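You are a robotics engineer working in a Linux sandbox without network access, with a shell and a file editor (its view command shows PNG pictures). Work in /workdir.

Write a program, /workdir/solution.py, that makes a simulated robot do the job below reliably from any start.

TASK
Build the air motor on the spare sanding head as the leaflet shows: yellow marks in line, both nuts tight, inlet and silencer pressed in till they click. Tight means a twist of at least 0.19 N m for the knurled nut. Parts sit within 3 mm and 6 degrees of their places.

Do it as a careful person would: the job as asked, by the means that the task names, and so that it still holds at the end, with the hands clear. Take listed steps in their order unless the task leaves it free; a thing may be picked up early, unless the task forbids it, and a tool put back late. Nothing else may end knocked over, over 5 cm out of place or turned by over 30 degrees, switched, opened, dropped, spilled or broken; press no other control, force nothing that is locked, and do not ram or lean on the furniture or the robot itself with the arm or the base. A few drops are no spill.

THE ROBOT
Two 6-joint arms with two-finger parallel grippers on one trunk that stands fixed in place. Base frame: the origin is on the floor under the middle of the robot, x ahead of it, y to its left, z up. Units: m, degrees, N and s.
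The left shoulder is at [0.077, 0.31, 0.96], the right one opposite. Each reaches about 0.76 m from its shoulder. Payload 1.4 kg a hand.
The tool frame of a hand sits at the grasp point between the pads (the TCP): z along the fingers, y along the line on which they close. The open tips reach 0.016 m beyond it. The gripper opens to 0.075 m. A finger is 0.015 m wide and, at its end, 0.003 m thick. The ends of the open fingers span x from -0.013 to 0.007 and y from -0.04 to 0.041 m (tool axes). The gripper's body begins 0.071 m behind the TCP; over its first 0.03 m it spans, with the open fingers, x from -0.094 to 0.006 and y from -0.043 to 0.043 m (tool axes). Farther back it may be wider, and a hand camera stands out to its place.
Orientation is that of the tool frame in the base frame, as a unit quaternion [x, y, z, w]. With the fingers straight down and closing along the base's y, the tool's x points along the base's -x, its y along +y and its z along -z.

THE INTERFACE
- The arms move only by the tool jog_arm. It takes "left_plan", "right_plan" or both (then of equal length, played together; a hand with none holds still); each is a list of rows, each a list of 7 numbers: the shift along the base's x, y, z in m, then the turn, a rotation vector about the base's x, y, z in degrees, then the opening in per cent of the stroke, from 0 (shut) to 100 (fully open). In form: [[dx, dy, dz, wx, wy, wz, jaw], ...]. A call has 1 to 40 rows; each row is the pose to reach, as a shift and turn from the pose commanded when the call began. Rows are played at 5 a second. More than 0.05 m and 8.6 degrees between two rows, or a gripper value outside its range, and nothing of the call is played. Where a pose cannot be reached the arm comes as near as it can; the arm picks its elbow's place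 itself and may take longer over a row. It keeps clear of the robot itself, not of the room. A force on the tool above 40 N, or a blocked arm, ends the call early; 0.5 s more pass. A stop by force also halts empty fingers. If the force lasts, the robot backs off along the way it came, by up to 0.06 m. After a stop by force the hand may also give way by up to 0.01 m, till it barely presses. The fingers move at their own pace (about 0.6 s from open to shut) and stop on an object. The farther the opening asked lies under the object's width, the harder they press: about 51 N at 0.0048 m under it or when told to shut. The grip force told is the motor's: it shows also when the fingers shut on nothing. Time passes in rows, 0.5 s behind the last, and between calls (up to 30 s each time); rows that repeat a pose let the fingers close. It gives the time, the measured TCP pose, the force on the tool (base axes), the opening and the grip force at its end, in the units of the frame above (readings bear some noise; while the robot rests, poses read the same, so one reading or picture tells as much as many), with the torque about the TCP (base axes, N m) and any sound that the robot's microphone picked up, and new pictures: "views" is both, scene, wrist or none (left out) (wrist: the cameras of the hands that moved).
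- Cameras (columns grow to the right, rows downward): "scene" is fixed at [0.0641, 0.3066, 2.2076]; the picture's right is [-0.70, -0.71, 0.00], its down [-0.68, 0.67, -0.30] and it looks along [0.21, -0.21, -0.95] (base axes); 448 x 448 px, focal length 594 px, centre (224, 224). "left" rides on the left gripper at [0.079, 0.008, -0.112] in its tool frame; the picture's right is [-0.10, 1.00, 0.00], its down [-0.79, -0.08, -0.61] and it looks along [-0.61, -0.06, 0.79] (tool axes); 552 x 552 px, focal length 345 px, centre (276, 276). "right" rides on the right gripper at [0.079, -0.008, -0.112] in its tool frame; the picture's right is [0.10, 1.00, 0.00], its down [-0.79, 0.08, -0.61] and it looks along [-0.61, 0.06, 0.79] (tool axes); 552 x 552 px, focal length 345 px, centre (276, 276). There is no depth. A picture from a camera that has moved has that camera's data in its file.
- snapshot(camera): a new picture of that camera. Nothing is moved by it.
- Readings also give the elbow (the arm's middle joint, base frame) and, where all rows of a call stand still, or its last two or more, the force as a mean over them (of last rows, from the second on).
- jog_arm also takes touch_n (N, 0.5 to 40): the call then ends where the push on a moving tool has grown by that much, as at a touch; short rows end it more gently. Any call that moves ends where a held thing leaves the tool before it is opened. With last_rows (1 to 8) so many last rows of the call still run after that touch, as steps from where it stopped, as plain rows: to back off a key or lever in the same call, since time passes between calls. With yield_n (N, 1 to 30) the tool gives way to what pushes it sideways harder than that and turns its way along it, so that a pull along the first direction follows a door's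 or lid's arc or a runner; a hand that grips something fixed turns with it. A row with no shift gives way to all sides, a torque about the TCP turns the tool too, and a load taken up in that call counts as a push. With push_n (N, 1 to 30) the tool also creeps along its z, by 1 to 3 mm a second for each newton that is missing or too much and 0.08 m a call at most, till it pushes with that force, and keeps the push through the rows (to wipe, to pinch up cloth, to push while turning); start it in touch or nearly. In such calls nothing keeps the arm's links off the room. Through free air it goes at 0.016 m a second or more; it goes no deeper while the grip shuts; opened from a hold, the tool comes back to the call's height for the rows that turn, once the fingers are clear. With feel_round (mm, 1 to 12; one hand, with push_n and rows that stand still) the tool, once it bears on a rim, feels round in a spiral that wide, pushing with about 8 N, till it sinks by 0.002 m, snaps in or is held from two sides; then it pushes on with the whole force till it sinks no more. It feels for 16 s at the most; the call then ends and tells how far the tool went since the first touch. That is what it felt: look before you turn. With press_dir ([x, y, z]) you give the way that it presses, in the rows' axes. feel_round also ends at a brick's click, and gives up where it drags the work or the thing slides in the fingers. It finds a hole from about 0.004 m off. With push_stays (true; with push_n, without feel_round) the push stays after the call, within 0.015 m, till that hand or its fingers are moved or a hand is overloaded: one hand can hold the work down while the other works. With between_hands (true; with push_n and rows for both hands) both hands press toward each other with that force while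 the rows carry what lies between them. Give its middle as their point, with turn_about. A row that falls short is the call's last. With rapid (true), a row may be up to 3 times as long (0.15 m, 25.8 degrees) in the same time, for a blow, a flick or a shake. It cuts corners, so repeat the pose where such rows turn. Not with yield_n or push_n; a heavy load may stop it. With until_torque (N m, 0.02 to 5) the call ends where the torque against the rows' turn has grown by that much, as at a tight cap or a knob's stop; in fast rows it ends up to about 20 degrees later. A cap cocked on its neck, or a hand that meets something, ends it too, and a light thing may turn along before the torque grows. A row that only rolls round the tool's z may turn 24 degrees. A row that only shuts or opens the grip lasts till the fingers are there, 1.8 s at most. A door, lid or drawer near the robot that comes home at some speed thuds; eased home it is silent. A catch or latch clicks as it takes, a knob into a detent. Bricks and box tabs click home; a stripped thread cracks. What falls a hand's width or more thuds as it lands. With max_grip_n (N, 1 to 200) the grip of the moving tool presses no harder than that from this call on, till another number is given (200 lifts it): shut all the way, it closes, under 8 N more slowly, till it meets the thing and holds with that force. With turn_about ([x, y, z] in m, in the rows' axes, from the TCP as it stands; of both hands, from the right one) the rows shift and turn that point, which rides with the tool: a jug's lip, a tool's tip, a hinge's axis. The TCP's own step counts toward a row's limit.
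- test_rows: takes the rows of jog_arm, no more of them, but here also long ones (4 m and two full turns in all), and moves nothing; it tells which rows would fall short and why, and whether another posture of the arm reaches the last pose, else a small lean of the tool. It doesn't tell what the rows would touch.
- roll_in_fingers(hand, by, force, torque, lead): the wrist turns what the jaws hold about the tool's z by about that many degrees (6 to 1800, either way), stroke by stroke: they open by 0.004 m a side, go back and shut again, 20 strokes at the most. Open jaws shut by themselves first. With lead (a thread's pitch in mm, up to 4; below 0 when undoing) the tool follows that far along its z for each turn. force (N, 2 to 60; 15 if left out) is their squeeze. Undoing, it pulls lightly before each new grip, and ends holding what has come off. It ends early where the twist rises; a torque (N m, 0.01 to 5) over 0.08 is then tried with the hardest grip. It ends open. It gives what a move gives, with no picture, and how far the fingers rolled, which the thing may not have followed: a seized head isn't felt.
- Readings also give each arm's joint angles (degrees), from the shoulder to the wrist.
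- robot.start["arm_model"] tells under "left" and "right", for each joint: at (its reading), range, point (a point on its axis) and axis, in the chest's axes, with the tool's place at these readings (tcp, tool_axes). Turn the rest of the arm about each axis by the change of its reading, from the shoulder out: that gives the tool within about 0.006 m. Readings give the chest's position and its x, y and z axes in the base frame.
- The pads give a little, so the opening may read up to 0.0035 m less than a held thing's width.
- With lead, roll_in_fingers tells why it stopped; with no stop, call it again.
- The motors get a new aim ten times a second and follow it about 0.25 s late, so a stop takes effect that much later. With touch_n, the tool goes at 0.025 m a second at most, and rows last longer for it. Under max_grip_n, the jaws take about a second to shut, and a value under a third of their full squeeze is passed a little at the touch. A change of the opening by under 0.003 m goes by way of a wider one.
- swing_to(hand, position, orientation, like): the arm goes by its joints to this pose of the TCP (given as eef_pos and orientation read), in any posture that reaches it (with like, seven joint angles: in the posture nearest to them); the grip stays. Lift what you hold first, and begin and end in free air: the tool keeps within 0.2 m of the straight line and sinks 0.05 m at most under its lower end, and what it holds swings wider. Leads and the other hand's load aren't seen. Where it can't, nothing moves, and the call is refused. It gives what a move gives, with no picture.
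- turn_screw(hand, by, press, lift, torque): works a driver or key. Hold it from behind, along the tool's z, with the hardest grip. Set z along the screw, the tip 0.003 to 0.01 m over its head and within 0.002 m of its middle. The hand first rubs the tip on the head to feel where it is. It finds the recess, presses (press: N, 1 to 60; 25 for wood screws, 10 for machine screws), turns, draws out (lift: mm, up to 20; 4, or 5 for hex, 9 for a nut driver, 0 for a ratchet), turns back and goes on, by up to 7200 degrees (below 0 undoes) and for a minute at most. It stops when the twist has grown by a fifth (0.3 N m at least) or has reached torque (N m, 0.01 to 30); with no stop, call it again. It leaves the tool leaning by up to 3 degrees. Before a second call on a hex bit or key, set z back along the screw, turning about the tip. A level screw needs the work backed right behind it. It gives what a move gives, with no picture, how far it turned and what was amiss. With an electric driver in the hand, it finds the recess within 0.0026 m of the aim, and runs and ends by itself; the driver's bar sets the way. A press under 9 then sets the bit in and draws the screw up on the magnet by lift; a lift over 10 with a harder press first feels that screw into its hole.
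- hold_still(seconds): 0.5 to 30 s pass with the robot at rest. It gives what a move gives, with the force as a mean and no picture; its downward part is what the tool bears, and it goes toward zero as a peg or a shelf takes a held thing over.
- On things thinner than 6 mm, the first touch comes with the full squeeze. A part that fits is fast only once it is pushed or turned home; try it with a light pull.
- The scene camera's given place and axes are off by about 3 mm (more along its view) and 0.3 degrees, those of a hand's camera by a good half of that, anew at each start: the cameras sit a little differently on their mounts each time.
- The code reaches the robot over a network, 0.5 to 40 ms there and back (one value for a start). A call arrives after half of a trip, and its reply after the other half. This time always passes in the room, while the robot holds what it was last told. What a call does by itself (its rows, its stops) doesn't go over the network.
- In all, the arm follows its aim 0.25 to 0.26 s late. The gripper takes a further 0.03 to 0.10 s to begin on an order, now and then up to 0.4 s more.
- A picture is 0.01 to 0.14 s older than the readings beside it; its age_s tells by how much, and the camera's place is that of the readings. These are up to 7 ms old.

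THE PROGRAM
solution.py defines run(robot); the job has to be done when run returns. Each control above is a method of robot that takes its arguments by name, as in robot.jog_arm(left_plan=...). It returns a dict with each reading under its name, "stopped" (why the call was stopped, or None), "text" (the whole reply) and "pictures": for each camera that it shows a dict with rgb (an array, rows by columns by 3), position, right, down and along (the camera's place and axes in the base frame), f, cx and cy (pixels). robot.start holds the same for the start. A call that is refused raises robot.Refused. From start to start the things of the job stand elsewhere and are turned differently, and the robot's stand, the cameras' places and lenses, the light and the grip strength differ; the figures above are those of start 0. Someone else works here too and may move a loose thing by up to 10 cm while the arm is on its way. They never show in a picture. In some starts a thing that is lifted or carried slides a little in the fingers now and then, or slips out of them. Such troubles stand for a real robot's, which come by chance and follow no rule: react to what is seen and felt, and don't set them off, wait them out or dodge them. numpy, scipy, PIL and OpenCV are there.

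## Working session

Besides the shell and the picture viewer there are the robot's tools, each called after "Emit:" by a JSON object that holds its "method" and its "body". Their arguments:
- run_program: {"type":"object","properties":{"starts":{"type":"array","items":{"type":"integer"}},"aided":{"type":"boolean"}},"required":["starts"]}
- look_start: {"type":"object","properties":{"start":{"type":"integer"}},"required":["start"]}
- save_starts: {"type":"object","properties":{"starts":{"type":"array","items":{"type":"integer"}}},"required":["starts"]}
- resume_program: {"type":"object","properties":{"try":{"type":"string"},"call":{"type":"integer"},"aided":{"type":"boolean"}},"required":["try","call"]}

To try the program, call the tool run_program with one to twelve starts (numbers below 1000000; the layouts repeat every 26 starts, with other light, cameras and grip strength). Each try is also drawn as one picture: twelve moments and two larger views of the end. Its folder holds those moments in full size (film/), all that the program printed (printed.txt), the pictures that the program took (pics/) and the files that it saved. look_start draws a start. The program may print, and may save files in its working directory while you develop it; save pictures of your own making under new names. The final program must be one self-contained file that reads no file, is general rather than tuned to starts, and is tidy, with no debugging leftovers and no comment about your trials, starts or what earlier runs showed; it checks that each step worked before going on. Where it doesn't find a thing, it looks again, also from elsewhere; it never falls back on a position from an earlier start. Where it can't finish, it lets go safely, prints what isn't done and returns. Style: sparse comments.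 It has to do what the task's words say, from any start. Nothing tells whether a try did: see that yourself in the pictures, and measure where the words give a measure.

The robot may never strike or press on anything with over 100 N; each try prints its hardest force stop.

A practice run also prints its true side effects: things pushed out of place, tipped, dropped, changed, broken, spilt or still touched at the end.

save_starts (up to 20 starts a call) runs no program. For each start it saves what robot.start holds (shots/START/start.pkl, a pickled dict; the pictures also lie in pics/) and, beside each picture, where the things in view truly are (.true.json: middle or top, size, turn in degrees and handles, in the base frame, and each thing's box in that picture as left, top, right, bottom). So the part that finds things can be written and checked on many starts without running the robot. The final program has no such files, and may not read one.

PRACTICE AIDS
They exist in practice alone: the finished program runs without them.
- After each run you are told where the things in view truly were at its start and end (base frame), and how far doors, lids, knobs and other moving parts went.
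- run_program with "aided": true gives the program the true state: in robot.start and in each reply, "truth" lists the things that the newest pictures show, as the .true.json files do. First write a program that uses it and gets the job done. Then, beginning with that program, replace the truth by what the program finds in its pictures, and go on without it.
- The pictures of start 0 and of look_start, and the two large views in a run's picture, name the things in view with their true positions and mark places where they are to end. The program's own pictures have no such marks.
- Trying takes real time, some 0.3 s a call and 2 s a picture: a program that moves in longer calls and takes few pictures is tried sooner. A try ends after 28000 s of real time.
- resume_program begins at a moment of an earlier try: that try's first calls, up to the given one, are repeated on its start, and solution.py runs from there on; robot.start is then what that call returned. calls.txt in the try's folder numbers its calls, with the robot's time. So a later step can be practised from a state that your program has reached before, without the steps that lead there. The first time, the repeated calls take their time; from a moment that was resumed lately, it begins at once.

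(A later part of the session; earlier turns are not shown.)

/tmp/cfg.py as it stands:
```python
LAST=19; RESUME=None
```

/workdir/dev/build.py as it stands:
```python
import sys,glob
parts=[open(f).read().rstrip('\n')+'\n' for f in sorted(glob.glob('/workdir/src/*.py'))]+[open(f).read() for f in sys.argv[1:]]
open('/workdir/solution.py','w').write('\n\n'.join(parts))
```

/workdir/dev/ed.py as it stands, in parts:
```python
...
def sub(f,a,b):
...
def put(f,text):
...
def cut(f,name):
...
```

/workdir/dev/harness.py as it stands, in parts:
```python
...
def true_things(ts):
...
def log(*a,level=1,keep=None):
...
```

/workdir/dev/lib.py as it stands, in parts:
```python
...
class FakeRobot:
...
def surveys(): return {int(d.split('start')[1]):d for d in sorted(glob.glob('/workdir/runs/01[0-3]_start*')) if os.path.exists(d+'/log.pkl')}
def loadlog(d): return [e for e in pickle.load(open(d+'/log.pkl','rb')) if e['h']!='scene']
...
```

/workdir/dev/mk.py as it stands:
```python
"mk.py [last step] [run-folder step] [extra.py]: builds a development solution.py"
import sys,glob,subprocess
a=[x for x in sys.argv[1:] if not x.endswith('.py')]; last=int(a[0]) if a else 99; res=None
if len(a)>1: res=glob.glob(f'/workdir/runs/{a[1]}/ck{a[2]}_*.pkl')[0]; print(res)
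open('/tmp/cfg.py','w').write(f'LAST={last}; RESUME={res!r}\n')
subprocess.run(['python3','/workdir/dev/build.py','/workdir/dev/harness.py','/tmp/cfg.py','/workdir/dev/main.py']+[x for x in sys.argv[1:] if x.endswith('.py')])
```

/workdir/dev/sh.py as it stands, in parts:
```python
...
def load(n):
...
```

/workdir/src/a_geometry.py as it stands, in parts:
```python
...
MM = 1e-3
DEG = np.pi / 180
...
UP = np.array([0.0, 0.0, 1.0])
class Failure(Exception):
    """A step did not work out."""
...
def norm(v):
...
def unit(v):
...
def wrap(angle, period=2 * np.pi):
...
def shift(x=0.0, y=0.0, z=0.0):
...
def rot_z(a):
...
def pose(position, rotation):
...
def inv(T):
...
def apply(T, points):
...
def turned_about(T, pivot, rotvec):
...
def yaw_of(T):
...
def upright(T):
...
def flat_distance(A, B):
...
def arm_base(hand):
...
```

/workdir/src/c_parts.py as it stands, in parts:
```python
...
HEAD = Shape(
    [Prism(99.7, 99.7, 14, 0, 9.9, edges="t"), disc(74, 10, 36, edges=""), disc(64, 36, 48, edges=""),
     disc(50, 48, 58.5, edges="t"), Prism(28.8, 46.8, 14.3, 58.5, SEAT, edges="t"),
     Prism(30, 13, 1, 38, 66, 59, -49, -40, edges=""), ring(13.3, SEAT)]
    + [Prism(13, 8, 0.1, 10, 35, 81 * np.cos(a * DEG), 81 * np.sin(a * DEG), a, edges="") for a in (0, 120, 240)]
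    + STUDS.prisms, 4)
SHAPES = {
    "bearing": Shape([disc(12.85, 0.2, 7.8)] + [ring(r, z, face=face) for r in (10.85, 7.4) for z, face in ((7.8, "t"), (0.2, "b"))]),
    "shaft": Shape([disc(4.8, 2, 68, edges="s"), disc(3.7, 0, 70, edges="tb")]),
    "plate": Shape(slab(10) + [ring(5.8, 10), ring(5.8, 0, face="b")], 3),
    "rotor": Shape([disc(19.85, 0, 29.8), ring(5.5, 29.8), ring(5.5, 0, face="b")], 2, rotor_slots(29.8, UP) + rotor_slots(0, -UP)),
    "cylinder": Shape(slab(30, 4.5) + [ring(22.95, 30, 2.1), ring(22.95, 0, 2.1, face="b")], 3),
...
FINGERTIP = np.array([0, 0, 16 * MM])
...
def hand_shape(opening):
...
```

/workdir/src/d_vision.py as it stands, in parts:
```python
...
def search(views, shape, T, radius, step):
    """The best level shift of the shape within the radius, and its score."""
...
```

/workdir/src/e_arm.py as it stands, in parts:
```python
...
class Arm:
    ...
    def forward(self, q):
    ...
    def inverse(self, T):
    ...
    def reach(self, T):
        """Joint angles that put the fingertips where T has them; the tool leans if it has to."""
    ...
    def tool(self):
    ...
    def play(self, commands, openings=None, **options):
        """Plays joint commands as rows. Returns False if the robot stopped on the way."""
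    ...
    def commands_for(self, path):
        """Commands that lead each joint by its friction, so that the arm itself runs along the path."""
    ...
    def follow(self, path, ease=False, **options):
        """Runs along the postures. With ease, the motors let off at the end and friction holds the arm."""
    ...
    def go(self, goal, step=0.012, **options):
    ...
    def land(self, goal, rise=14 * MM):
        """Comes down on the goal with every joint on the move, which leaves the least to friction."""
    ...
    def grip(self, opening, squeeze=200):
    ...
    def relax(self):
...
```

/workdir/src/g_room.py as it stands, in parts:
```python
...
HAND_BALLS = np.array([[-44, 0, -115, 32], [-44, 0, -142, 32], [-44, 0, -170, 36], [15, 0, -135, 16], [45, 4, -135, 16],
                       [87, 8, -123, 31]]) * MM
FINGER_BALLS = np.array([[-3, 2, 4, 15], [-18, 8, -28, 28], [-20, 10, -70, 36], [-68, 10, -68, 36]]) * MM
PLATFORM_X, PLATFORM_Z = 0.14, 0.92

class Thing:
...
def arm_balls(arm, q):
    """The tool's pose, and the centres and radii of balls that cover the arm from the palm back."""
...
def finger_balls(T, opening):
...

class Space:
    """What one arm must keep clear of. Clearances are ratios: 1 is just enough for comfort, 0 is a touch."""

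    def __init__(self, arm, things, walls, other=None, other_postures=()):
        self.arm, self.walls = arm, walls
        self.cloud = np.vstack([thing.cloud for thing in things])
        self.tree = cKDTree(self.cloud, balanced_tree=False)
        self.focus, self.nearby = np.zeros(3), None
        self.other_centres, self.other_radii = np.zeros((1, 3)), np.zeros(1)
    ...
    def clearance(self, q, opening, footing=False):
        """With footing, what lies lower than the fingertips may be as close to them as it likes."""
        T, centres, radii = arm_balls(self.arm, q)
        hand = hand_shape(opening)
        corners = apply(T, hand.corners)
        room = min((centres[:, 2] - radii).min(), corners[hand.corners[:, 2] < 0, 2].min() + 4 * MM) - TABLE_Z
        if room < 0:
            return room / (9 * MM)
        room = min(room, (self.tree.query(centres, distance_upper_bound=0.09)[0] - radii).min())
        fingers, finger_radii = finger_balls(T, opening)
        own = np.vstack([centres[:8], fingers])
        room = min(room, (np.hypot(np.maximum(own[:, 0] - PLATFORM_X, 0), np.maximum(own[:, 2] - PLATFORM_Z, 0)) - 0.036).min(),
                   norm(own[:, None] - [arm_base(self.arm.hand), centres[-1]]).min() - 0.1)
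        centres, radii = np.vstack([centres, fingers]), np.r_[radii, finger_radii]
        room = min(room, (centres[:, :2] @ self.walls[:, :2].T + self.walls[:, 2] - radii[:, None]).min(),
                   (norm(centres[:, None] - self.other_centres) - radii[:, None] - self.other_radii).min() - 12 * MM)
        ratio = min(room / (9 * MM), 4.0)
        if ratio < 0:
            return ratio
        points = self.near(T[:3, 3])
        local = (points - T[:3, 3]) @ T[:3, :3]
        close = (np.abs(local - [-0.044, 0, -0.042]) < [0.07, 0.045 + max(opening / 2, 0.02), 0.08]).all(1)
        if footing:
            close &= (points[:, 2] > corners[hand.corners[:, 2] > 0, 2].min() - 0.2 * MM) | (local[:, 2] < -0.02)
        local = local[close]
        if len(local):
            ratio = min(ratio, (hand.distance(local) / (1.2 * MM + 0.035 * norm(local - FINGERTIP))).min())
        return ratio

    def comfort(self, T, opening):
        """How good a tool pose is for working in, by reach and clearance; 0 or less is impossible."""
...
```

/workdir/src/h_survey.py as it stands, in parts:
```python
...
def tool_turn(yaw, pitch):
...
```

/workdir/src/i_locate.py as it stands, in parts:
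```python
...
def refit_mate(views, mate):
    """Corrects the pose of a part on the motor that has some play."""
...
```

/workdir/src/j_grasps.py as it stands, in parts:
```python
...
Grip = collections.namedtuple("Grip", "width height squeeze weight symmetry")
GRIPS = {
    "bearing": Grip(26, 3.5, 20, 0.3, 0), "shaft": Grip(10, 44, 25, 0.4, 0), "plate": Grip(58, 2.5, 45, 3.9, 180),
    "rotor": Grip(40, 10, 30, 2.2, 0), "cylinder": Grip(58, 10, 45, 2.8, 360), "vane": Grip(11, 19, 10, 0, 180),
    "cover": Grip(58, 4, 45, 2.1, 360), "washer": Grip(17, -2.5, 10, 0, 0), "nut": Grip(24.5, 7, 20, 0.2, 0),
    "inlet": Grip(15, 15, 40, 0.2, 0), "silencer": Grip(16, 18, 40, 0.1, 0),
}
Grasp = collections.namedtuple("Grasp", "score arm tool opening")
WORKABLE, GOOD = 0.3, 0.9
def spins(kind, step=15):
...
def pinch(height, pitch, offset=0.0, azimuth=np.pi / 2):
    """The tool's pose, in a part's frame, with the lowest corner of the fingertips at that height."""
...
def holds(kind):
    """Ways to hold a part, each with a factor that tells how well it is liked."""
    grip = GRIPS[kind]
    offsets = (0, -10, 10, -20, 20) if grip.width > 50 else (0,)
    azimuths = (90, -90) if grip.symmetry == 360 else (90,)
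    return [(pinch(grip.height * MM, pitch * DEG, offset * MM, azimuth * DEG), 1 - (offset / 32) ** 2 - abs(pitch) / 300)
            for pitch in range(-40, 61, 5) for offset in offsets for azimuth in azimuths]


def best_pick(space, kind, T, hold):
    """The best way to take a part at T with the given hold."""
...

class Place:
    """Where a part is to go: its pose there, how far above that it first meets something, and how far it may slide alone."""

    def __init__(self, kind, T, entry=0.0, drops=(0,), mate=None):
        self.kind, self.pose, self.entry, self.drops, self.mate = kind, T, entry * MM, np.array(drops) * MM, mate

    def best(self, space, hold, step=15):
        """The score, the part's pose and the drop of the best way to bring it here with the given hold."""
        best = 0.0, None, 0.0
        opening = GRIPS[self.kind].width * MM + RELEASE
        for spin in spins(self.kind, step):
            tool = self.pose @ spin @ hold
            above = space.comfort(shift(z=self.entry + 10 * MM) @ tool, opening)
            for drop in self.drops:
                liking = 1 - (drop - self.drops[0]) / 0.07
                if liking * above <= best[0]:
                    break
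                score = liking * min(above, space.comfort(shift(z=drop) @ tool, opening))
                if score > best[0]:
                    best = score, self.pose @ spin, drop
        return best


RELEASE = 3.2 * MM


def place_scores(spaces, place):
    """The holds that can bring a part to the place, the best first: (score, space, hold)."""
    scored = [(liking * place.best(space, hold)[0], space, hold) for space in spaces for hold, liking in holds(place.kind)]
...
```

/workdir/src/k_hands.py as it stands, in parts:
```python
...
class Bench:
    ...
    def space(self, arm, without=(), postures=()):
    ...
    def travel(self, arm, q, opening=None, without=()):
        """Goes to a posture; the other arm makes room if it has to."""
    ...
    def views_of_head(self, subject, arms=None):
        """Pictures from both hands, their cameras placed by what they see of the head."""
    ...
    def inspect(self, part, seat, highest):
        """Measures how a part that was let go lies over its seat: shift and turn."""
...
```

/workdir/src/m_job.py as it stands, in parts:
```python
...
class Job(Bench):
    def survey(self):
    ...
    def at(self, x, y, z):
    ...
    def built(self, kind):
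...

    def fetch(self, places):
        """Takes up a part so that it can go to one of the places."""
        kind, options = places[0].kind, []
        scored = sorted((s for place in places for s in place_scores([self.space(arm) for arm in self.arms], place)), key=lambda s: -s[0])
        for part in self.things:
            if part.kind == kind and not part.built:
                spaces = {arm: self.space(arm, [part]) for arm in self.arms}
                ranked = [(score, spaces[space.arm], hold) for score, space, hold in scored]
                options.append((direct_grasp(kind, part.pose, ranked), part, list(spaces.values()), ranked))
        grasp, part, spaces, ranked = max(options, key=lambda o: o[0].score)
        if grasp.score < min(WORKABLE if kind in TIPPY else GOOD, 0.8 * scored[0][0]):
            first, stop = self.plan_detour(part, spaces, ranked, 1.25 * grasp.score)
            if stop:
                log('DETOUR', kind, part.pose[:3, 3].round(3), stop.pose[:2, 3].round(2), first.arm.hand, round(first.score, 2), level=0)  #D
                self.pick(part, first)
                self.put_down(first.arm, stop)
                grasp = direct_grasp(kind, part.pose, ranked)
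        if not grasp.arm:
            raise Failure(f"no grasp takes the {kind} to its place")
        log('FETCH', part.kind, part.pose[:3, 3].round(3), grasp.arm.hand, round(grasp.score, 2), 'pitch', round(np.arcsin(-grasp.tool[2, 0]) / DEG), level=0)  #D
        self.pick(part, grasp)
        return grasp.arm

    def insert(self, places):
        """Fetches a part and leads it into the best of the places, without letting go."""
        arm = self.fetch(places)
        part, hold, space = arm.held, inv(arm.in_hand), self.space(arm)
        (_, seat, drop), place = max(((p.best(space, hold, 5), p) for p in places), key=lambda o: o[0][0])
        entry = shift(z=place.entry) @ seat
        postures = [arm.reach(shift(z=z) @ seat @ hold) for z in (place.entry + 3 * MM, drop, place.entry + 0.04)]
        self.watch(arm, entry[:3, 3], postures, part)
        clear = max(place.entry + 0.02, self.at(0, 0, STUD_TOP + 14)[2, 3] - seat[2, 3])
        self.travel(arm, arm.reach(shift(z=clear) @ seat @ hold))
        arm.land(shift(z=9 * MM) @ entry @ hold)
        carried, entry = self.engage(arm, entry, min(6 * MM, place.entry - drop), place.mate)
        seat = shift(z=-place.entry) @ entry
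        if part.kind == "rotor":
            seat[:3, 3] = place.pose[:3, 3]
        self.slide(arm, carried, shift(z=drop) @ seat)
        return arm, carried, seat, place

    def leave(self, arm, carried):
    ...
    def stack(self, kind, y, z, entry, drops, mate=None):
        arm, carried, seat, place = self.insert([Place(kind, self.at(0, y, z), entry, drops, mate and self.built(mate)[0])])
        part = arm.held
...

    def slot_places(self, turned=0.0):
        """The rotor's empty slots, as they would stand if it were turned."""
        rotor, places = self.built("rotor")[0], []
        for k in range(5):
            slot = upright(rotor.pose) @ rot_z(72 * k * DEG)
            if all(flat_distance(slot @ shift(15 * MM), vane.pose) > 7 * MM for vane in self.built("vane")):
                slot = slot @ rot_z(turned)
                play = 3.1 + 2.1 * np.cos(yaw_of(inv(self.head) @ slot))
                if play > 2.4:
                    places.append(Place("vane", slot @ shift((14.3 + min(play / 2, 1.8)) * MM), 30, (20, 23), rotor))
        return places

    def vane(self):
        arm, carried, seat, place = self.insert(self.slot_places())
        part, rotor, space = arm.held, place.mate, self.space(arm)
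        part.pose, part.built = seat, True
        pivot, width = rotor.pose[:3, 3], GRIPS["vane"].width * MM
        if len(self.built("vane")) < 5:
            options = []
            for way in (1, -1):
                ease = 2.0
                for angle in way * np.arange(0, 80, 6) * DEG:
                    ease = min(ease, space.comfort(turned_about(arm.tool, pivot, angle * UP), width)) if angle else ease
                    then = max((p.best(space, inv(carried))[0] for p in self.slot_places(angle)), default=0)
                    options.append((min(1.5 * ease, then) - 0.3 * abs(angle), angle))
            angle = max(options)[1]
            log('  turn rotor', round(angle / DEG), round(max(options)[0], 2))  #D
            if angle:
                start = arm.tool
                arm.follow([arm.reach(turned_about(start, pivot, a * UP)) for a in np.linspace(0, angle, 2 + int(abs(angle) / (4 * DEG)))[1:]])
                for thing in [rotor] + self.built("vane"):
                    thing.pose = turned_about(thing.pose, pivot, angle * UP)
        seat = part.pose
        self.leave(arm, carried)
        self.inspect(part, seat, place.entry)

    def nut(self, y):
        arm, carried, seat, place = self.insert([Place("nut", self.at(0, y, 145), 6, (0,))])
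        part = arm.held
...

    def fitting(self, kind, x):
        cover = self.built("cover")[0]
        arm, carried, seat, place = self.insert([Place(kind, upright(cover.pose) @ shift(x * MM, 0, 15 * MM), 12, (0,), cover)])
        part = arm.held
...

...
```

```bash
cd /workdir/dev; python3 -c "
from lib import *
import re
from scipy.optimize import least_squares
O=pickle.load(open('../runs/025_start0/body.pkl','rb')); A=type('A',(),dict(hand='right',base=np.eye(4))); D=[]
for Ts,t in O:
  m=re.search(r'row (\d+): the arm would meet',t); k=int(m.group(1))-1 if m else len(Ts)-1
  D.append((bool(m),arm_balls(A,inverse('right',Ts[k]@np.eye(4)+(shift(.004)-np.eye(4))))))
D.append((True,arm_balls(A,np.array([62.1,40.2,93.9,48.5,-29.7,-105.9])*DEG)))
def d(p,B):
  T,c,r=B; hc=apply(T,hand_shape(.075).corners); P=np.vstack([c[:8],hc]); R=np.r_[r[:8],0*hc[:,0]]; R[5]=p[3]
  e=np.c_[P[:,0]-p[0],np.maximum(P[:,2]-p[1],p[2]-P[:,2]),abs(P[:,1])-p[4]]; v=norm(np.maximum(e,0))+np.minimum(e.max(1),0)-R
  f,_=finger_balls(T,.075); own=np.vstack([c[:8],f]); s=norm(own[:,None]-[arm_base('right'),c[-1]]).min()-.1
  return v.min(),v.argmin(),s,P[v.argmin()]
p=least_squares(lambda p:[(x if h else min(x,0)) for h,B in D for x in [d(p,B)[0]]],[.155,.86,.78,.031,.45],loss='cauchy',f_scale=.004).x; print(p.round(3))
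print(sorted((round(d(p,B)[0]*1e3),int(min(d(p,B)[1],8))) for h,B in D if h and d(p,B)[0]<.012))
print(sorted((round(d(p,B)[2]*1e3),round(d(p,B)[0]*1e3),*map(int,B[1][5]*1e3)) for h,B in D if h and d(p,B)[0]>=.012))
print([(round(d(p,B)[0]*1e3),d(p,B)[3].round(2)) for h,B in D if not h and d(p,B)[0]<0])
"
```

```text
[0.162 0.872 0.777 0.013 0.434]
[(-11, 8), (-8, 5), (-6, 5), (-6, 5), (-6, 8), (-4, 8), (-4, 8), (-4, 8), (-4, 8), (-4, 8), (-3, 5), (-3, 8), (-3, 8), (-3, 8), (-3, 8), (-3, 8), (-3, 8), (-3, 8), (-2, 8), (-2, 8), (-2, 8), (-2, 8), (-2, 8), (-2, 8), (-2, 8), (-1, 8), (-1, 8), (-1, 8), (-1, 8), (0, 5), (0, 8), (0, 8), (0, 8), (0, 8), (0, 8), (0, 8), (0, 8), (0, 8), (1, 8), (1, 8), (1, 8), (1, 8), (1, 8), (2, 8), (2, 8), (2, 8), (3, 8), (3, 8), (3, 8), (3, 8), (3, 8), (3, 8), (3, 8), (4, 5), (4, 8), (4, 8), (4, 8), (4, 8), (5, 5), (5, 8), (6, 5), (7, 8), (7, 8), (8, 8), (8, 8), (9, 8), (12, 8)]
[(-19, 23, 102, -328, 1045), (-17, 27, 141, -301, 975), (-12, 23, 197, -259, 1027), (-11, 20, 176, -365, 1049), (-3, 13, 78, -218, 910), (94, 16, 75, -550, 935)]
[(-4, array([ 0.15, -0.07,  0.87])), (-1, array([ 0.12, -0.1 ,  0.87]))]
```

```bash
cd /workdir/dev
python3 - <<'E'
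from ed import *
sub('g',"PLATFORM_X, PLATFORM_Z = 0.14, 0.92","# The beam that carries the arms, with the margin that the robot keeps from it: front, half width, bottom and top.\nBEAM = 0.168, 0.445, 0.77, 0.882")
sub('g','''        room = min(room, (np.hypot(np.maximum(own[:, 0] - PLATFORM_X, 0), np.maximum(own[:, 2] - PLATFORM_Z, 0)) - 0.036).min(),
                   norm(own[:, None] - [arm_base(self.arm.hand), centres[-1]]).min() - 0.1)
''','''        room = min(room, norm(own[:, None] - [arm_base(self.arm.hand), centres[-1]]).min() - 0.1)
        if own[:, 0].min() < 0.27:
            room = min(room, room_from_beam(forward(self.arm.hand, q - self.arm.offset), hand))
''')
sub('g','''class Space:''','''def room_from_beam(T, hand):
    x, y, z = apply(T, np.vstack([hand.corners, HAND_BALLS[:, :3]])).T
    outside = np.column_stack([x - BEAM[0], np.abs(y) - BEAM[1], np.maximum(BEAM[2] - z, z - BEAM[3])])
    radii = np.r_[np.zeros(len(hand.corners)), np.minimum(HAND_BALLS[:, 3], 0.022)]
    return (norm(np.maximum(outside, 0)) + np.minimum(outside.max(1), 0) - radii).min()


class Space:''')
E
cat > lay.py <<'E'
from lib import *
HEADS=pickle.load(open('/workdir/dev/heads.pkl','rb'))
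def layout(s):
    "true things of layout s as far as known"
    ts={}
    for f in glob.glob('/workdir/shots/*/**/*.true.json',recursive=True):
        if int(f.split('/')[3])%26==s:
            j=json.load(open(f))
            for t in (j if isinstance(j,list) else j['things']): ts[(t['name'],*t['centre'])]=t
    for k,d in surveys().items():
        if k%26==s: ts.update({(t['name'],*t['centre']):t for e in loadlog(d)[:40] for t in e['truth']})
    for f in glob.glob('/workdir/runs/*/survey.pkl'):
        if int(f.split('start')[1].split('/')[0])%26==s: ts.update({(t['name'],*t['centre']):t for t in pickle.load(open(f,'rb'))[2]}); break
    return list(ts.values())
if not os.path.exists('/workdir/dev/layouts.pkl'): pickle.dump({s:layout(s) for s in range(26)},open('/workdir/dev/layouts.pkl','wb'))
LAY=pickle.load(open('/workdir/dev/layouts.pkl','rb')); REPLY=pickle.load(open('/workdir/shots/0/start.pkl','rb'))
def fake(s):
    J=Job(FakeRobot(REPLY)); J.head=HEADS[s]; J.things=true_things(LAY[s])+[Thing('head',J.head,HEAD)]; J.walls=np.array([[0,-1,J.head[1,3]+.58]]); return J
E
cat > p2.py <<'E'
from lay import *
print({s:len(v) for s,v in LAY.items()}); print({s:tuple(h[:2,3].round(2).tolist()) for s,h in HEADS.items()})
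P=range(0,61,10)
for s in range(26):
    if s not in HEADS: continue
    J=fake(s); vs=sorted([t for t in J.things if t.kind=='vane'],key=lambda t:t.pose[0,3]); out=[]; gone=[t for t in J.things if t.kind in('shaft','rotor','cylinder')]
    for v in vs:
        gone.append(v); sp=J.space(J.arms[0],gone); out.append(''.join(str(int(min(9,max(0,5*best_pick(sp,'vane',v.pose,pinch(19*MM,p*DEG)).score)))) for p in P))
    if vs: print(s,vs[0].pose[:2,3].round(2),round(yaw_of(vs[0].pose)/DEG),*out)
E
python3 p2.py
```

```text
{0: 25, 1: 29, 2: 22, 3: 22, 4: 22, 5: 22, 6: 22, 7: 22, 8: 22, 9: 18, 10: 22, 11: 22, 12: 22, 13: 22, 14: 16, 15: 22, 16: 22, 17: 16, 18: 16, 19: 22, 20: 22, 21: 22, 22: 16, 23: 16, 24: 16, 25: 16}
{4: (0.54, -0.0), 0: (0.49, -0.0), 1: (0.44, 0.05), 10: (0.44, 0.05), 11: (0.39, -0.1), 12: (0.39, -0.1), 2: (0.54, -0.05), 3: (0.54, -0.05), 5: (0.44, -0.1), 6: (0.44, -0.05), 7: (0.49, -0.0), 8: (0.39, -0.0), 9: (0.49, -0.0)}
0 [0.48 0.37] -85 9999990 8999990 0999990 0999990 0699990 0699990 0079930
1 [0.44 0.43] -98 9999990 9999960 9999960 8999950 8999950 0999970 0699930 0699930
2 [0.53 0.27] -84 5999990 0799990 0089990 0049990 0007930
3 [0.55 0.28] -82 0899990 0399990 0069990 0008990 0000930
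4 [0.52 0.24] -62 8999990 3999990 0699990 0089990 0019930
5 [0.49 0.23] -93 9999960 6999950 0799950 0099990 0059930
6 [0.46 0.31] -92 9999990 9999990 7999990 0899990 0499930
7 [0.47 0.36] -85 9999990 8999990 3999990 0699990 0089930
8 [0.34 0.38] -89 9992000 9999800 9999960 9999990 9999930
9 [0.59 0.3 ] -91 0099960 0059990 0007990 0000890 0000280
10 [0.39 0.37] -78 9999900 9999980 9999990 9999990 6999930
11 [0.37 0.23] -92 9999600 9999950 9999990 9999990 8999930
12 [0.37 0.27] -97 9999500 9999930 9999980 9999990 9999920
```

```bash
cd /workdir/dev; cat > p3.py <<'E'
from lay import *
J=fake(2); L=[t for t in J.things if t.kind=='leaflet'][0]; L0=inv(J.head)@L.pose
for x,y in [(.39,0),(.39,-.1),(.44,.05),(.49,-.05),(.54,0),(.54,-.1)]:
    H=J.head=shift(x,y,.74); L.pose=H@L0; J.things=[Thing('head',H,HEAD),L,Thing('shaft',J.at(0,0,58)),Thing('cylinder',J.at(0,0,80))]; sp=J.space(J.arms[0])
    for p in (20,30,40,50):
        print(x,y,p,''.join(str(int(min(9,max(0,5*Place('vane',J.at(0,0,80)@rot_z(a*DEG)@shift((14.3+min((3.1+2.1*np.cos(a*DEG))/2,1.8))*MM),30,(20,23)).best(sp,pinch(19*MM,p*DEG))[0]))))+' '*(a%90==80) for a in range(-180,180,10)))
E
python3 p3.py
```

```text
0.39 0 20 000011122 330033333 334343003 322111000 
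0.39 0 30 011112223 340003444 444420004 332221110 
0.39 0 40 111122233 440002444 442200004 433221111 
0.39 0 50 002232334 451000550 000200015 443320000 
0.39 -0.1 20 000001111 000000000 223333003 211000000 
0.39 -0.1 30 011112223 320000033 444420004 332101110 
0.39 -0.1 40 111122233 440000344 442200004 432100111 
0.39 -0.1 50 002232334 441000340 000200015 443000000 
0.44 0.05 20 000011122 330033333 334343003 322111000 
0.44 0.05 30 011112223 340002344 444420004 332221110 
0.44 0.05 40 111122233 440000244 442200004 433222111 
0.44 0.05 50 002232334 451000040 000200015 443322000 
0.49 -0.05 20 000000000 000000000 000000000 000000000 
0.49 -0.05 30 001112222 200000000 023320004 321000000 
0.49 -0.05 40 111122233 330000000 332200004 432100001 
0.49 -0.05 50 002232334 441000000 000200015 443200000 
0.54 0 20 000000000 000000000 000000000 000000000 
0.54 0 30 000111222 200000000 000210003 321000000 
0.54 0 40 111122233 430000000 022200004 432100000 
0.54 0 50 002232334 451000000 000200015 443300000 
0.54 -0.1 20 000000000 000000000 000000000 000000000 
0.54 -0.1 30 000000000 000000000 000000000 000000000 
0.54 -0.1 40 001111110 000000000 000000002 000000000 
0.54 -0.1 50 002232333 200000000 000100014 320000000 
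```

```bash
cd /workdir/dev; python3 - <<'E'
from ed import *
put('j','''
def best_touch(spaces, points):
    """How shut fingers best bear on all the points from above; the tool's pose is given for a point at the origin."""
    best = Grasp(0.0, None, None, 0)
    for space, heading, pitch in itertools.product(spaces, range(-60, 61, 15), range(-20, 61, 10)):
        hold = pinch(0, pitch * DEG, 0, heading * DEG + np.arctan2(*(points[0] - arm_base(space.arm.hand))[1::-1]))
        score = liking = 1.6 * (1 - abs(pitch) / 200 - abs(heading) / 600)
        for point in points:
            if score > best.score:
                score = min(score, liking / 1.6 * space.comfort(shift(*point) @ hold, 0))
        if score > best.score:
            best = Grasp(score, space.arm, hold, 0)
    return best
''')
E
cat > x2.py <<'E'
def experiment(J):
    rotor=J.built('rotor')[0]; spaces=[J.space(a) for a in J.arms]
    for F,mu,ang in [(4,0,50),(4,.4,50),(4,.4,-50),(7,.3,50),(2.5,.5,50),(4,.4,25),(4,.4,-25),(4,.6,25)]:
        c=upright(rotor.pose)[:3,3]+.03*UP; opts=[]
        for mid in range(0,360,30):
            A=(mid+np.linspace(-ang/2,ang/2,9))*DEG; P=c+.0135*np.c_[np.cos(A),np.sin(A),0*A]; opts.append((best_touch(spaces[:1],P[::4]),P,mid))
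        g,P,mid=max(opts,key=lambda o:o[0].score); arm=g.arm
        J.travel(arm,arm.reach(shift(*P[0]+.03*UP)@g.tool),0); v=J.views_of_head(rotor,[arm]); refit_mate(v,rotor); y0=yaw_of(rotor.pose); fix=arm.tool@inv(v[0].tool)
        arm.land(fix@shift(*P[0])@g.tool); cmds=[]; a0=apply(arm.tool,FINGERTIP)
        arm.force_point=FINGERTIP; arm.force=-F*UP; cmds+=arm.commands_for([arm.reach(fix@shift(*P[0])@g.tool)]*2)
        for a,b in zip(P,P[1:]):
            arm.force=-F*UP+mu*F*unit(b-a); cmds+=arm.commands_for([arm.reach(fix@shift(*b)@g.tool)])
        arm.play(cmds+cmds[-1:]); a1=apply(arm.tool,FINGERTIP); arm.force=0*UP; arm.relax(); arm.go(shift(z=.03)@arm.tool,ease=True)
        rotor.pose=rotor.pose@rot_z(.6*ang*DEG); refit_mate(J.views_of_head(rotor,[arm]),rotor)
        log(F,mu,ang,mid,round(g.score,2),((P[-1]-P[0])/MM).round(),((a1-a0)/MM).round(),round(wrap(yaw_of(rotor.pose)-y0)/DEG),level=-1)
E
python3 mk.py 15 024_start15 6 x2.py
```

```text
/workdir/runs/024_start15/ck6_225.pkl
```

Emit:
{"method": "resume_program", "body": {"try": "024_start15", "call": 225, "aided": true}}

```text
start 15: the program ran to its end; ended at 433 s after 56 calls; force stops 0; side effects: none; picture: runs/026_start15/film.png
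truly, at the start (base frame, m): ball bearing middle [0.44, 0.323, 0.744], turned -78.0 degrees; ball bearing middle [0.389, -0.302, 0.744], turned -44.0 degrees; motor shaft middle [0.626, 0.251, 0.781], turned -100.0 degrees; end plate middle [0.529, 0.136, 0.745], turned -86.0 degrees; end plate middle [0.506, -0.254, 0.745], turned -163.0 degrees; rotor middle [0.289, 0.087, 0.755], turned -82.0 degrees; motor cylinder middle [0.392, 0.231, 0.755], turned 106.0 degrees; vane middle [0.532, 0.317, 0.761], turned -100.0 degrees; vane middle [0.564, 0.311, 0.761], turned -100.0 degrees; vane middle [0.595, 0.306, 0.761], turned -100.0 degrees; vane middle [0.627, 0.301, 0.761], turned -100.0 degrees; vane middle [0.658, 0.296, 0.761], turned -100.0 degrees; motor cover middle [0.332, -0.1, 0.754], turned -41.0 degrees; washer middle [0.464, -0.339, 0.757], turned -94.0 degrees; washer middle [0.461, -0.382, 0.757], turned -94.0 degrees; knurled nut middle [0.375, -0.229, 0.749], turned -125.0 degrees
truly, at the end (base frame, m): ball bearing middle [0.389, -0.302, 0.744], turned -44.0 degrees; motor shaft middle [0.489, -0.051, 0.833], turned -111.0 degrees; end plate middle [0.529, 0.136, 0.745], turned -86.0 degrees; end plate middle [0.49, -0.052, 0.815], turned -89.0 degrees; rotor middle [0.489, -0.051, 0.835], turned -49.0 degrees; motor cylinder middle [0.49, -0.052, 0.835], turned -90.0 degrees; vane middle [0.503, -0.046, 0.835], turned -157.0 degrees; motor cover middle [0.332, -0.1, 0.754], turned -41.0 degrees; washer middle [0.464, -0.339, 0.757], turned -94.0 degrees; washer middle [0.461, -0.382, 0.757], turned -94.0 degrees; knurled nut middle [0.375, -0.229, 0.749], turned -125.0 degrees; knurled nut middle [0.368, -0.425, 0.749], turned 63.0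 degrees; air inlet middle [0.496, -0.466, 0.762], turned -17.0 degrees; silencer middle [0.38, -0.354, 0.764], turned -43.0 degrees; leaflet middle [0.711, -0.074, 0.873], turned -96.0 degrees; parts board middle [0.53, -0.366, 0.75], turned -94.0 degrees
232 4 0 50 90 1.28 [-11. 0. 0.] [-1. -0. -0.] 0
239 4 0.4 50 90 1.28 [-11. 0. 0.] [-5. -2. -3.] 0
246 4 0.4 -50 90 1.28 [11. 0. 0.] [8. -0. -5.] -2
253 7 0.3 50 90 1.28 [-11. 0. 0.] [-6. 1. -4.] 1
260 2.5 0.5 50 90 1.28 [-11. 0. 0.] [-5. 1. -4.] 1
267 4 0.4 25 90 1.32 [-6. 0. 0.] [-2. 0. -3.] 0
274 4 0.4 -25 90 1.32 [6. 0. 0.] [2. -1. -3.] -1
281 4 0.6 25 90 1.32 [-6. 0. 0.] [-4. 2. -4.] 4
```

```bash
cd /workdir/dev; sed -i 's/pinch(19/pinch(23/; s/(20,23)/(22,25)/; s/,1.8))/,1.0))/' p3.py; python3 p3.py
```

```text
0.39 0 20 999999889 972076888 999999027 998888999 
0.39 0 30 999999999 982004899 999981028 999998999 
0.39 0 40 999999999 993002899 999600039 999983699 
0.39 0 50 238999999 994000882 211100049 999980021 
0.39 -0.1 20 777776652 000000000 356677015 663000366 
0.39 -0.1 30 999999988 740000057 889981028 886001688 
0.39 -0.1 40 999999999 871000378 999600039 997000599 
0.39 -0.1 50 238999999 982000682 211100049 998000021 
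0.44 0.05 20 999999889 972086578 899999027 998898889 
0.44 0.05 30 999999999 982006488 999981028 999998899 
0.44 0.05 40 999999999 993000089 999600039 999998599 
0.44 0.05 50 238999999 994000082 211100049 999997021 
0.49 -0.05 20 000000000 000000000 000000000 000000000 
0.49 -0.05 30 677888876 300000000 026770027 762000000 
0.49 -0.05 40 899999999 860000000 688600039 987000006 
0.49 -0.05 50 238999999 983000001 211100049 998500011 
0.54 0 20 000000000 000000000 000000000 000000000 
0.54 0 30 036777765 200000000 000460026 651000000 
0.54 0 40 688999999 861000000 057600039 987400000 
0.54 0 50 238999999 983000000 111100049 999700001 
0.54 -0.1 20 000000000 000000000 000000000 000000000 
0.54 -0.1 30 000000000 000000000 000000000 000000000 
0.54 -0.1 40 003566500 000000000 000000023 000000000 
0.54 -0.1 50 127999987 200000000 011000048 730000000 
```

```bash
cd /workdir/dev
python3 - <<'E'
from ed import *
put('j','''
def pinch(height, pitch, offset=0.0, azimuth=np.pi / 2, deep=False):
    """The tool's pose, in a part's frame, with the lowest corner of the fingertips at that height."""
    along = (-1.5 if deep else 3.5) * MM * np.clip(pitch / (25 * DEG), -1, 1)
    lift = 6 * MM * np.sin(abs(pitch)) - along * np.sin(pitch)
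    return shift(0, offset, height + lift) @ tool_turn(azimuth, pitch) @ shift(-along, 0, -FINGERTIP[2])
''')
sub('j','''    return [(pinch(grip.height * MM, pitch * DEG, offset * MM, azimuth * DEG),''','''    deep = SHAPES[kind].height > (grip.height + 15) * MM
    return [(pinch(grip.height * MM, pitch * DEG, offset * MM, azimuth * DEG, deep),''')
sub('j','"vane": Grip(11, 19, 10, 0, 180)','"vane": Grip(11, 21.5, 30, 0, 180)')
sub('j','"bearing": Grip(26, 3.5, 20,','"bearing": Grip(26, 3.5, 30,')
sub('j','drops=(0,), mate=None):','drops=(0,), mate=None, liking=1.0):')
sub('j','''np.array(drops) * MM, mate
''','''np.array(drops) * MM, mate
        self.liking = liking
''')
sub('j','liking = 1 - (drop - self.drops[0]) / 0.07','liking = self.liking * (1 - (drop - self.drops[0]) / 0.07)')
put('m','''
    def slot_places(self, turned=0.0):
        """The rotor's empty slots, as they would stand if it were turned. Those with play and a filled neighbour are liked."""
        rotor, places = self.built("rotor")[0], []
        for k in range(5):
            slot = upright(rotor.pose) @ rot_z(72 * k * DEG)
            nearest = min((flat_distance(slot @ shift(15 * MM), vane.pose) for vane in self.built("vane")), default=0.018)
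            if nearest > 9 * MM:
                slot = slot @ rot_z(turned)
                play = 3.1 + 2.1 * np.cos(yaw_of(inv(self.head) @ slot))
                liking = min(0.4 + 0.2 * play, 1) * (1 if nearest < 0.024 else 0.6)
                places.append(Place("vane", slot @ shift((14.3 + min(play / 2, 1.3)) * MM), 30, (23, 25), rotor, liking))
        return places
''')
put('m','''
    def vane(self):
        arm, carried, seat, place = self.insert(self.slot_places())
        part, rotor, space = arm.held, place.mate, self.space(arm)
        part.pose, part.built = seat, True
        start, pivot = shift(z=place.drops[0]) @ seat @ inv(carried), rotor.pose[:3, 3]
        options = [(0.0, 0.0)]
        for way in (1, -1):
            ease = 2.0
            for angle in way * np.arange(0, 100, 6) * DEG:
                ease = min(ease, space.comfort(shift(z=2 * MM) @ turned_about(start, pivot, angle * UP), arm.width)) if angle else ease
                if ease < WORKABLE:
                    break
                then = min(max((p.best(space, inv(carried))[0] for p in self.slot_places(angle + error * DEG)), default=0) for error in (-4, 4))
                options.append((min(2 * ease, then) - 0.1 * abs(angle), angle))
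        angle = max(options)[1]
        log('  turn rotor', round(yaw_of(seat) / DEG), round(angle / DEG), round(max(options)[0], 2))  #D
        arm.follow([arm.reach(turned_about(start, pivot, a * UP)) for a in np.linspace(0, angle, 2 + int(abs(angle) / (4 * DEG)))])
        for thing in [rotor] + self.built("vane"):
            thing.pose = turned_about(thing.pose, pivot, angle * UP)
        seat = part.pose
        self.leave(arm, carried)
        self.inspect(part, seat, place.entry)
''')
sub('m','''        grasp, part, spaces, ranked = max(''','''        if not scored:
            raise Failure(f"no hand reaches the place of the {kind}")
        grasp, part, spaces, ranked = max(''')
E
python3 mk.py 15 024_start15 5
```

```text
/workdir/runs/024_start15/ck5_201.pkl
```

Emit:
{"method": "resume_program", "body": {"try": "024_start15", "call": 201, "aided": true}}

```text
start 15: the program ran to its end; ended at 468 s after 90 calls; force stops 0; side effects: none; picture: runs/027_start15/film.png
truly, at the start (base frame, m): ball bearing middle [0.44, 0.323, 0.744], turned -78.0 degrees; ball bearing middle [0.389, -0.302, 0.744], turned -44.0 degrees; motor shaft middle [0.626, 0.251, 0.781], turned -100.0 degrees; end plate middle [0.529, 0.136, 0.745], turned -86.0 degrees; end plate middle [0.506, -0.254, 0.745], turned -163.0 degrees; rotor middle [0.289, 0.087, 0.755], turned -82.0 degrees; motor cylinder middle [0.392, 0.231, 0.755], turned 106.0 degrees; vane middle [0.532, 0.317, 0.761], turned -100.0 degrees; vane middle [0.564, 0.311, 0.761], turned -100.0 degrees; vane middle [0.595, 0.306, 0.761], turned -100.0 degrees; vane middle [0.627, 0.301, 0.761], turned -100.0 degrees; vane middle [0.658, 0.296, 0.761], turned -100.0 degrees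; motor cover middle [0.332, -0.1, 0.754], turned -41.0 degrees; washer middle [0.464, -0.339, 0.757], turned -94.0 degrees; washer middle [0.461, -0.382, 0.757], turned -94.0 degrees; knurled nut middle [0.375, -0.229, 0.749], turned -125.0 degrees
truly, at the end (base frame, m): ball bearing middle [0.389, -0.302, 0.744], turned -44.0 degrees; motor shaft middle [0.49, -0.052, 0.833], turned -116.0 degrees; end plate middle [0.529, 0.136, 0.745], turned -86.0 degrees; end plate middle [0.49, -0.052, 0.815], turned -89.0 degrees; rotor middle [0.489, -0.052, 0.835], turned -127.0 degrees; motor cylinder middle [0.49, -0.051, 0.835], turned -90.0 degrees; vane middle [0.481, -0.063, 0.835], turned -130.0 degrees; vane middle [0.49, -0.036, 0.835], turned -91.0 degrees; vane middle [0.499, -0.066, 0.835], turned 123.0 degrees; vane middle [0.505, -0.047, 0.835], turned -163.0 degrees; motor cover middle [0.332, -0.1, 0.754], turned -41.0 degrees; washer middle [0.464, -0.339, 0.757], turned -94.0 degrees; washer middle [0.461, -0.382, 0.757], turned -94.0 degrees; knurled nut middle [0.375, -0.229, 0.749], turned -125.0 degrees; knurled nut middle [0.368, -0.425, 0.749], turned 63.0 degrees; air inlet middle [0.496, -0.466, 0.762], turned -17.0 degrees
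step 9 291   File "solution.py", line 1702, in insert
    arm = self.fetch(places)
  File "solution.py", line 1685, in fetch
    raise Failure(f"no hand reaches the place of the {kind}")
sol.Failure: no hand reaches the place of the vane

real 259 cpu 8
```

```bash
cd /workdir/dev; ./lg 027_start15 0 999 1 | grep -v -e 'pick miss' -e slide -e width
```

```text
201 FETCH vane [.585 .308 .749] left 1.46 pitch 45
214 engage [2.1 -2.4 -6.7 -.2 -.3 .2]
217 engage [2. -.7 12.4 -1. -.5 2.9]
217 turn rotor 180 24 1.45
223 inspect [-.5 -.4 .8 .9 -1.2 -.1] .62 25
223 FETCH vane [.621 .301 .746] left 1.61 pitch 45
235 engage [2.5 1. -10.5 -.1 4. -1.8]
239 engage [-1.3 -1.5 9.2 .1 -1.1 5.4]
239 turn rotor -81 -30 .07
245 inspect [-.1 -.1 1.4 .2 -.2 .1] .4 20
245 FETCH vane [.528 .316 .746] left .5 pitch 55
258 engage [3.5 -.3 -12. -1. 1.5 14.5]
262 engage [1.4 .1 3.3 1.8 .1 1.1]
262 turn rotor -60 -78 .7
268 inspect [.2 -.2 .3 .7 .5 0] .8 36
268 FETCH vane [.559 .31 .747] left 1.67 pitch 50
281 engage [-.9 .9 -11.8 .2 .9 2.6]
285 engage [-.3 -2.1 10.2 -.3 -1.6 7.4]
285 turn rotor -91 0 .13
291 inspect [.2 .1 -.1 -.1 .6 -.3] .68 24
291 Traceback (most recent call last):
```

```bash
cd /workdir/dev; python3 - <<'E'
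from ed import *
put('j','''
class Place:
    """Where a part is to go: its pose there, how far above that it first meets something, and how far it may slide alone.

    onward lists moves that the hand must be able to make with the part before it lets go.
    """

    def __init__(self, kind, T, entry=0.0, drops=(0,), mate=None, onward=()):
        self.kind, self.pose, self.entry, self.drops = kind, T, entry * MM, np.array(drops) * MM
        self.mate, self.onward = mate, onward

    def best(self, space, hold, step=15):
        """The score, the part's pose and the drop of the best way to bring it here with the given hold."""
        best = 0.0, None, 0.0
        opening = GRIPS[self.kind].width * MM + RELEASE
        for spin in spins(self.kind, step):
            tool = self.pose @ spin @ hold
            above = space.comfort(shift(z=self.entry + 10 * MM) @ tool, opening)
            for drop in self.drops:
                liking = 1 - (drop - self.drops[0]) / 0.07
                score = liking * above
                for move in (np.eye(4), *self.onward):
                    if score > best[0]:
                        score = min(score, liking * space.comfort(shift(z=drop) @ move @ tool, opening))
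                if score > best[0]:
                    best = score, self.pose @ spin, drop
        return best
''')
cut('m','slot_places')
put('m','''
    def vane(self):
        """Puts a vane into the slot across from the vane block, and with it turns the rotor on to the next slot."""
        rotor, side = self.built("rotor")[0], np.sign(np.mean([t.pose[1, 3] for t in self.things if t.kind == "block"]) - self.head[1, 3])
        slots = [upright(rotor.pose) @ rot_z(72 * k * DEG) for k in range(5)]
        slots = [s for s in slots if all(flat_distance(s @ shift(15 * MM), vane.pose) > 9 * MM for vane in self.built("vane"))]
        slot = min(slots, key=lambda s: abs(wrap(yaw_of(s) + side * 114 * DEG)))
        angle = wrap(-side * 160 * DEG - yaw_of(slot)) if len(slots) > 1 else 0.0
        turns = [slot @ rot_z(a) @ inv(slot) for a in np.linspace(0, angle, 2 + int(abs(angle) / (4 * DEG)))]
        play = 3.1 + 2.1 * np.cos(yaw_of(inv(self.head) @ slot))
        place = Place("vane", slot @ shift((14.3 + min(play / 2, 1.3)) * MM), 30, (23, 25), rotor, turns[::-8])
        arm, carried, seat = self.insert(place)
        part = arm.held
        part.pose, part.built = seat, True
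        log('  turn rotor', round(yaw_of(slot) / DEG), round(angle / DEG))  #D
        arm.follow([arm.reach(shift(z=place.drops[0]) @ move @ seat @ inv(carried)) for move in turns])
        for thing in [rotor] + self.built("vane"):
            thing.pose = turns[-1] @ thing.pose
        self.leave(arm, carried)
        self.inspect(part, turns[-1] @ seat, place.entry)
''')
sub('m','''    def fetch(self, places):
        """Takes up a part so that it can go to one of the places."""
        kind, options = places[0].kind, []
        scored = sorted((s for place in places for s in place_scores([self.space(arm) for arm in self.arms], place)), key=lambda s: -s[0])''','''    def fetch(self, place):
        """Takes up a part so that it can go to the place."""
        kind, options = place.kind, []
        scored = place_scores([self.space(arm) for arm in self.arms], place)''')
sub('m','''    def insert(self, places):
        """Fetches a part and leads it into the best of the places, without letting go."""
        arm = self.fetch(places)''','''    def insert(self, place):
        """Fetches a part and leads it into its place, without letting go."""
        arm = self.fetch(place)''')
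sub('m','(_, seat, drop), place = max(((p.best(space, hold, 5), p) for p in places), key=lambda o: o[0][0])','_, seat, drop = place.best(space, hold, 5)')
sub('m','        return arm, carried, seat, place','        return arm, carried, seat')
sub('m','''        arm, carried, seat, place = self.insert([Place(kind, self.at(0, y, z), entry, drops, mate and self.built(mate)[0])])''','''        place = Place(kind, self.at(0, y, z), entry, drops, mate and self.built(mate)[0])
        arm, carried, seat = self.insert(place)''')
sub('m','arm, carried, seat, place = self.insert([Place("nut", self.at(0, y, 145), 6, (0,))])','arm, carried, seat = self.insert(Place("nut", self.at(0, y, 147), 4, (0,)))')
sub('m','''        arm, carried, seat, place = self.insert([Place(kind, upright(cover.pose) @ shift(x * MM, 0, 15 * MM), 12, (0,), cover)])''','''        place = Place(kind, upright(cover.pose) @ shift(x * MM, 0, 15 * MM), 12, (0,), cover)
        arm, carried, seat = self.insert(place)''')
E
python3 mk.py 16 024_start15 5
```

```text
/workdir/runs/024_start15/ck5_201.pkl
```

Emit:
{"method": "resume_program", "body": {"try": "024_start15", "call": 201, "aided": true}}

```text
start 15: the program ran to its end; ended at 312 s after 0 calls; force stops 0; side effects: none; picture: runs/028_start15/film.png
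truly, at the start (base frame, m): ball bearing middle [0.44, 0.323, 0.744], turned -78.0 degrees; ball bearing middle [0.389, -0.302, 0.744], turned -44.0 degrees; motor shaft middle [0.626, 0.251, 0.781], turned -100.0 degrees; end plate middle [0.529, 0.136, 0.745], turned -86.0 degrees; end plate middle [0.506, -0.254, 0.745], turned -163.0 degrees; rotor middle [0.289, 0.087, 0.755], turned -82.0 degrees; motor cylinder middle [0.392, 0.231, 0.755], turned 106.0 degrees; vane middle [0.532, 0.317, 0.761], turned -100.0 degrees; vane middle [0.564, 0.311, 0.761], turned -100.0 degrees; vane middle [0.595, 0.306, 0.761], turned -100.0 degrees; vane middle [0.627, 0.301, 0.761], turned -100.0 degrees; vane middle [0.658, 0.296, 0.761], turned -100.0 degrees; motor cover middle [0.332, -0.1, 0.754], turned -41.0 degrees; washer middle [0.464, -0.339, 0.757], turned -94.0 degrees; washer middle [0.461, -0.382, 0.757], turned -94.0 degrees; knurled nut middle [0.375, -0.229, 0.749], turned -125.0 degrees
truly, at the end (base frame, m): ball bearing middle [0.389, -0.302, 0.744], turned -44.0 degrees; motor shaft middle [0.49, -0.052, 0.833], turned -114.0 degrees; end plate middle [0.529, 0.136, 0.745], turned -86.0 degrees; end plate middle [0.49, -0.052, 0.815], turned -89.0 degrees; rotor middle [0.49, -0.051, 0.835], turned -74.0 degrees; motor cylinder middle [0.49, -0.052, 0.835], turned -90.0 degrees; vane middle [0.532, 0.317, 0.761], turned -100.0 degrees; vane middle [0.564, 0.312, 0.761], turned -100.0 degrees; motor cover middle [0.332, -0.1, 0.754], turned -41.0 degrees; washer middle [0.464, -0.339, 0.757], turned -94.0 degrees; washer middle [0.461, -0.382, 0.757], turned -94.0 degrees; knurled nut middle [0.375, -0.229, 0.749], turned -125.0 degrees;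 knurled nut middle [0.368, -0.425, 0.749], turned 63.0 degrees; air inlet middle [0.496, -0.466, 0.762], turned -17.0 degrees; silencer middle [0.38, -0.354, 0.764], turned -43.0 degrees; leaflet middle [0.711, -0.074, 0.873], turned -96.0 degrees
step 5 201   File "solution.py", line 1706, in insert
    arm = self.fetch(place)
  File "solution.py", line 1689, in fetch
    raise Failure(f"no hand reaches the place of the {kind}")
sol.Failure: no hand reaches the place of the vane

real 0 cpu 0
```

```bash
cd /workdir/dev; python3 -c "
from lib import *
J,_=pickle.load(open('../runs/024_start15/ck5_201.pkl','rb'))
print([t.kind for t in J.things], yaw_of(J.built('rotor')[0].pose)/DEG)
sp=J.space(J.arms[0])
for a in (-160,-146,-120,-90):
  print(a,[round(Place('vane',upright(J.built('rotor')[0].pose)@rot_z(a*DEG-yaw_of(J.built('rotor')[0].pose))@shift(.015),30,(23,25)).best(sp,pinch(21.5*MM,p*DEG))[0],2) for p in (20,30,40,50)])
print((inv(J.head)@J.built('shaft')[0].pose).round(4),(inv(J.head)@J.built('rotor')[0].pose)[:3,3])
"
```

```text
['head', 'bearing', 'bearing', 'shaft', 'plate', 'plate', 'rotor', 'cylinder', 'vane', 'vane', 'vane', 'vane', 'vane', 'cover', 'washer', 'washer', 'nut', 'nut', 'inlet', 'silencer', 'board', 'block', 'leaflet'] -74.7276973922071
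-160 [0.0, 0.0, 0.0, 0.0]
-146 [0.0, 0.0, 0.0, 0.0]
-120 [0.0, 0.0, 0.0, 0.0]
-90 [0.0, 0.0, 0.0, 0.0]
[[ 0.9091  0.4153 -0.0336 -0.0002]
 [-0.4161  0.9091 -0.0194  0.0001]
 [ 0.0224  0.0316  0.9992  0.0584]
 [ 0.      0.      0.      1.    ]] [0.00041649 0.00045019 0.08028235]
```

```bash
cd /workdir/dev; python3 -c "
from lib import *
J,_=pickle.load(open('../runs/024_start15/ck5_201.pkl','rb'))
sp=J.space(J.arms[0]); T=J.at(0,0,80)@rot_z(-2)@shift(.015)
for s in spins('vane'):
  for z in (.04,.023): t=shift(z=z)@T@s@pinch(.0215,.7); print(sp.comfort(t,.014), (J.arms[0].inverse(t)/DEG).round(),t[:3,3])
"; grep -n -A3 "^def spins" ../src/j_grasps.py; grep -n "RELEASE" ../src/j*
```

```text
1.9500275366864153 [-44.  40.  77.  25.  12.  15.] [ 0.47279499 -0.06198393  0.89760278]
-0.6071434101480437 [-44.  41.  80.  22.  12.  15.] [ 0.47279499 -0.06198393  0.88060278]
-1.0 [ -39.   78.   14.  128.  -10. -169.] [ 0.48664843 -0.06838566  0.89760278]
-1.0 [ -39.   79.   14.  127.  -10. -169.] [ 0.48664843 -0.06838566  0.88060278]
15:def spins(kind, step=15):
16-    return [rot_z(a * DEG) for a in range(0, 360, GRIPS[kind].symmetry or step)]
17-
18-
68:        opening = GRIPS[self.kind].width * MM + RELEASE
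83:RELEASE = 3.2 * MM
```

```bash
cd /workdir/dev; python3 - <<'E'
from ed import *
sub('j','opening = GRIPS[self.kind].width * MM + RELEASE','opening = GRIPS[self.kind].width * MM')
sub('j','"vane": Grip(11, 21.5,','"vane": Grip(10.8, 22,')
sub('m','''        slots = [upright(rotor.pose) @ rot_z(72''','''        self.built("shaft")[0].pose = shift(*rotor.pose[:2, 3], self.at(0, 0, 58)[2, 3])
        slots = [upright(rotor.pose) @ rot_z(72''')
E
python3 mk.py 16 024_start15 5
```

```text
/workdir/runs/024_start15/ck5_201.pkl
```

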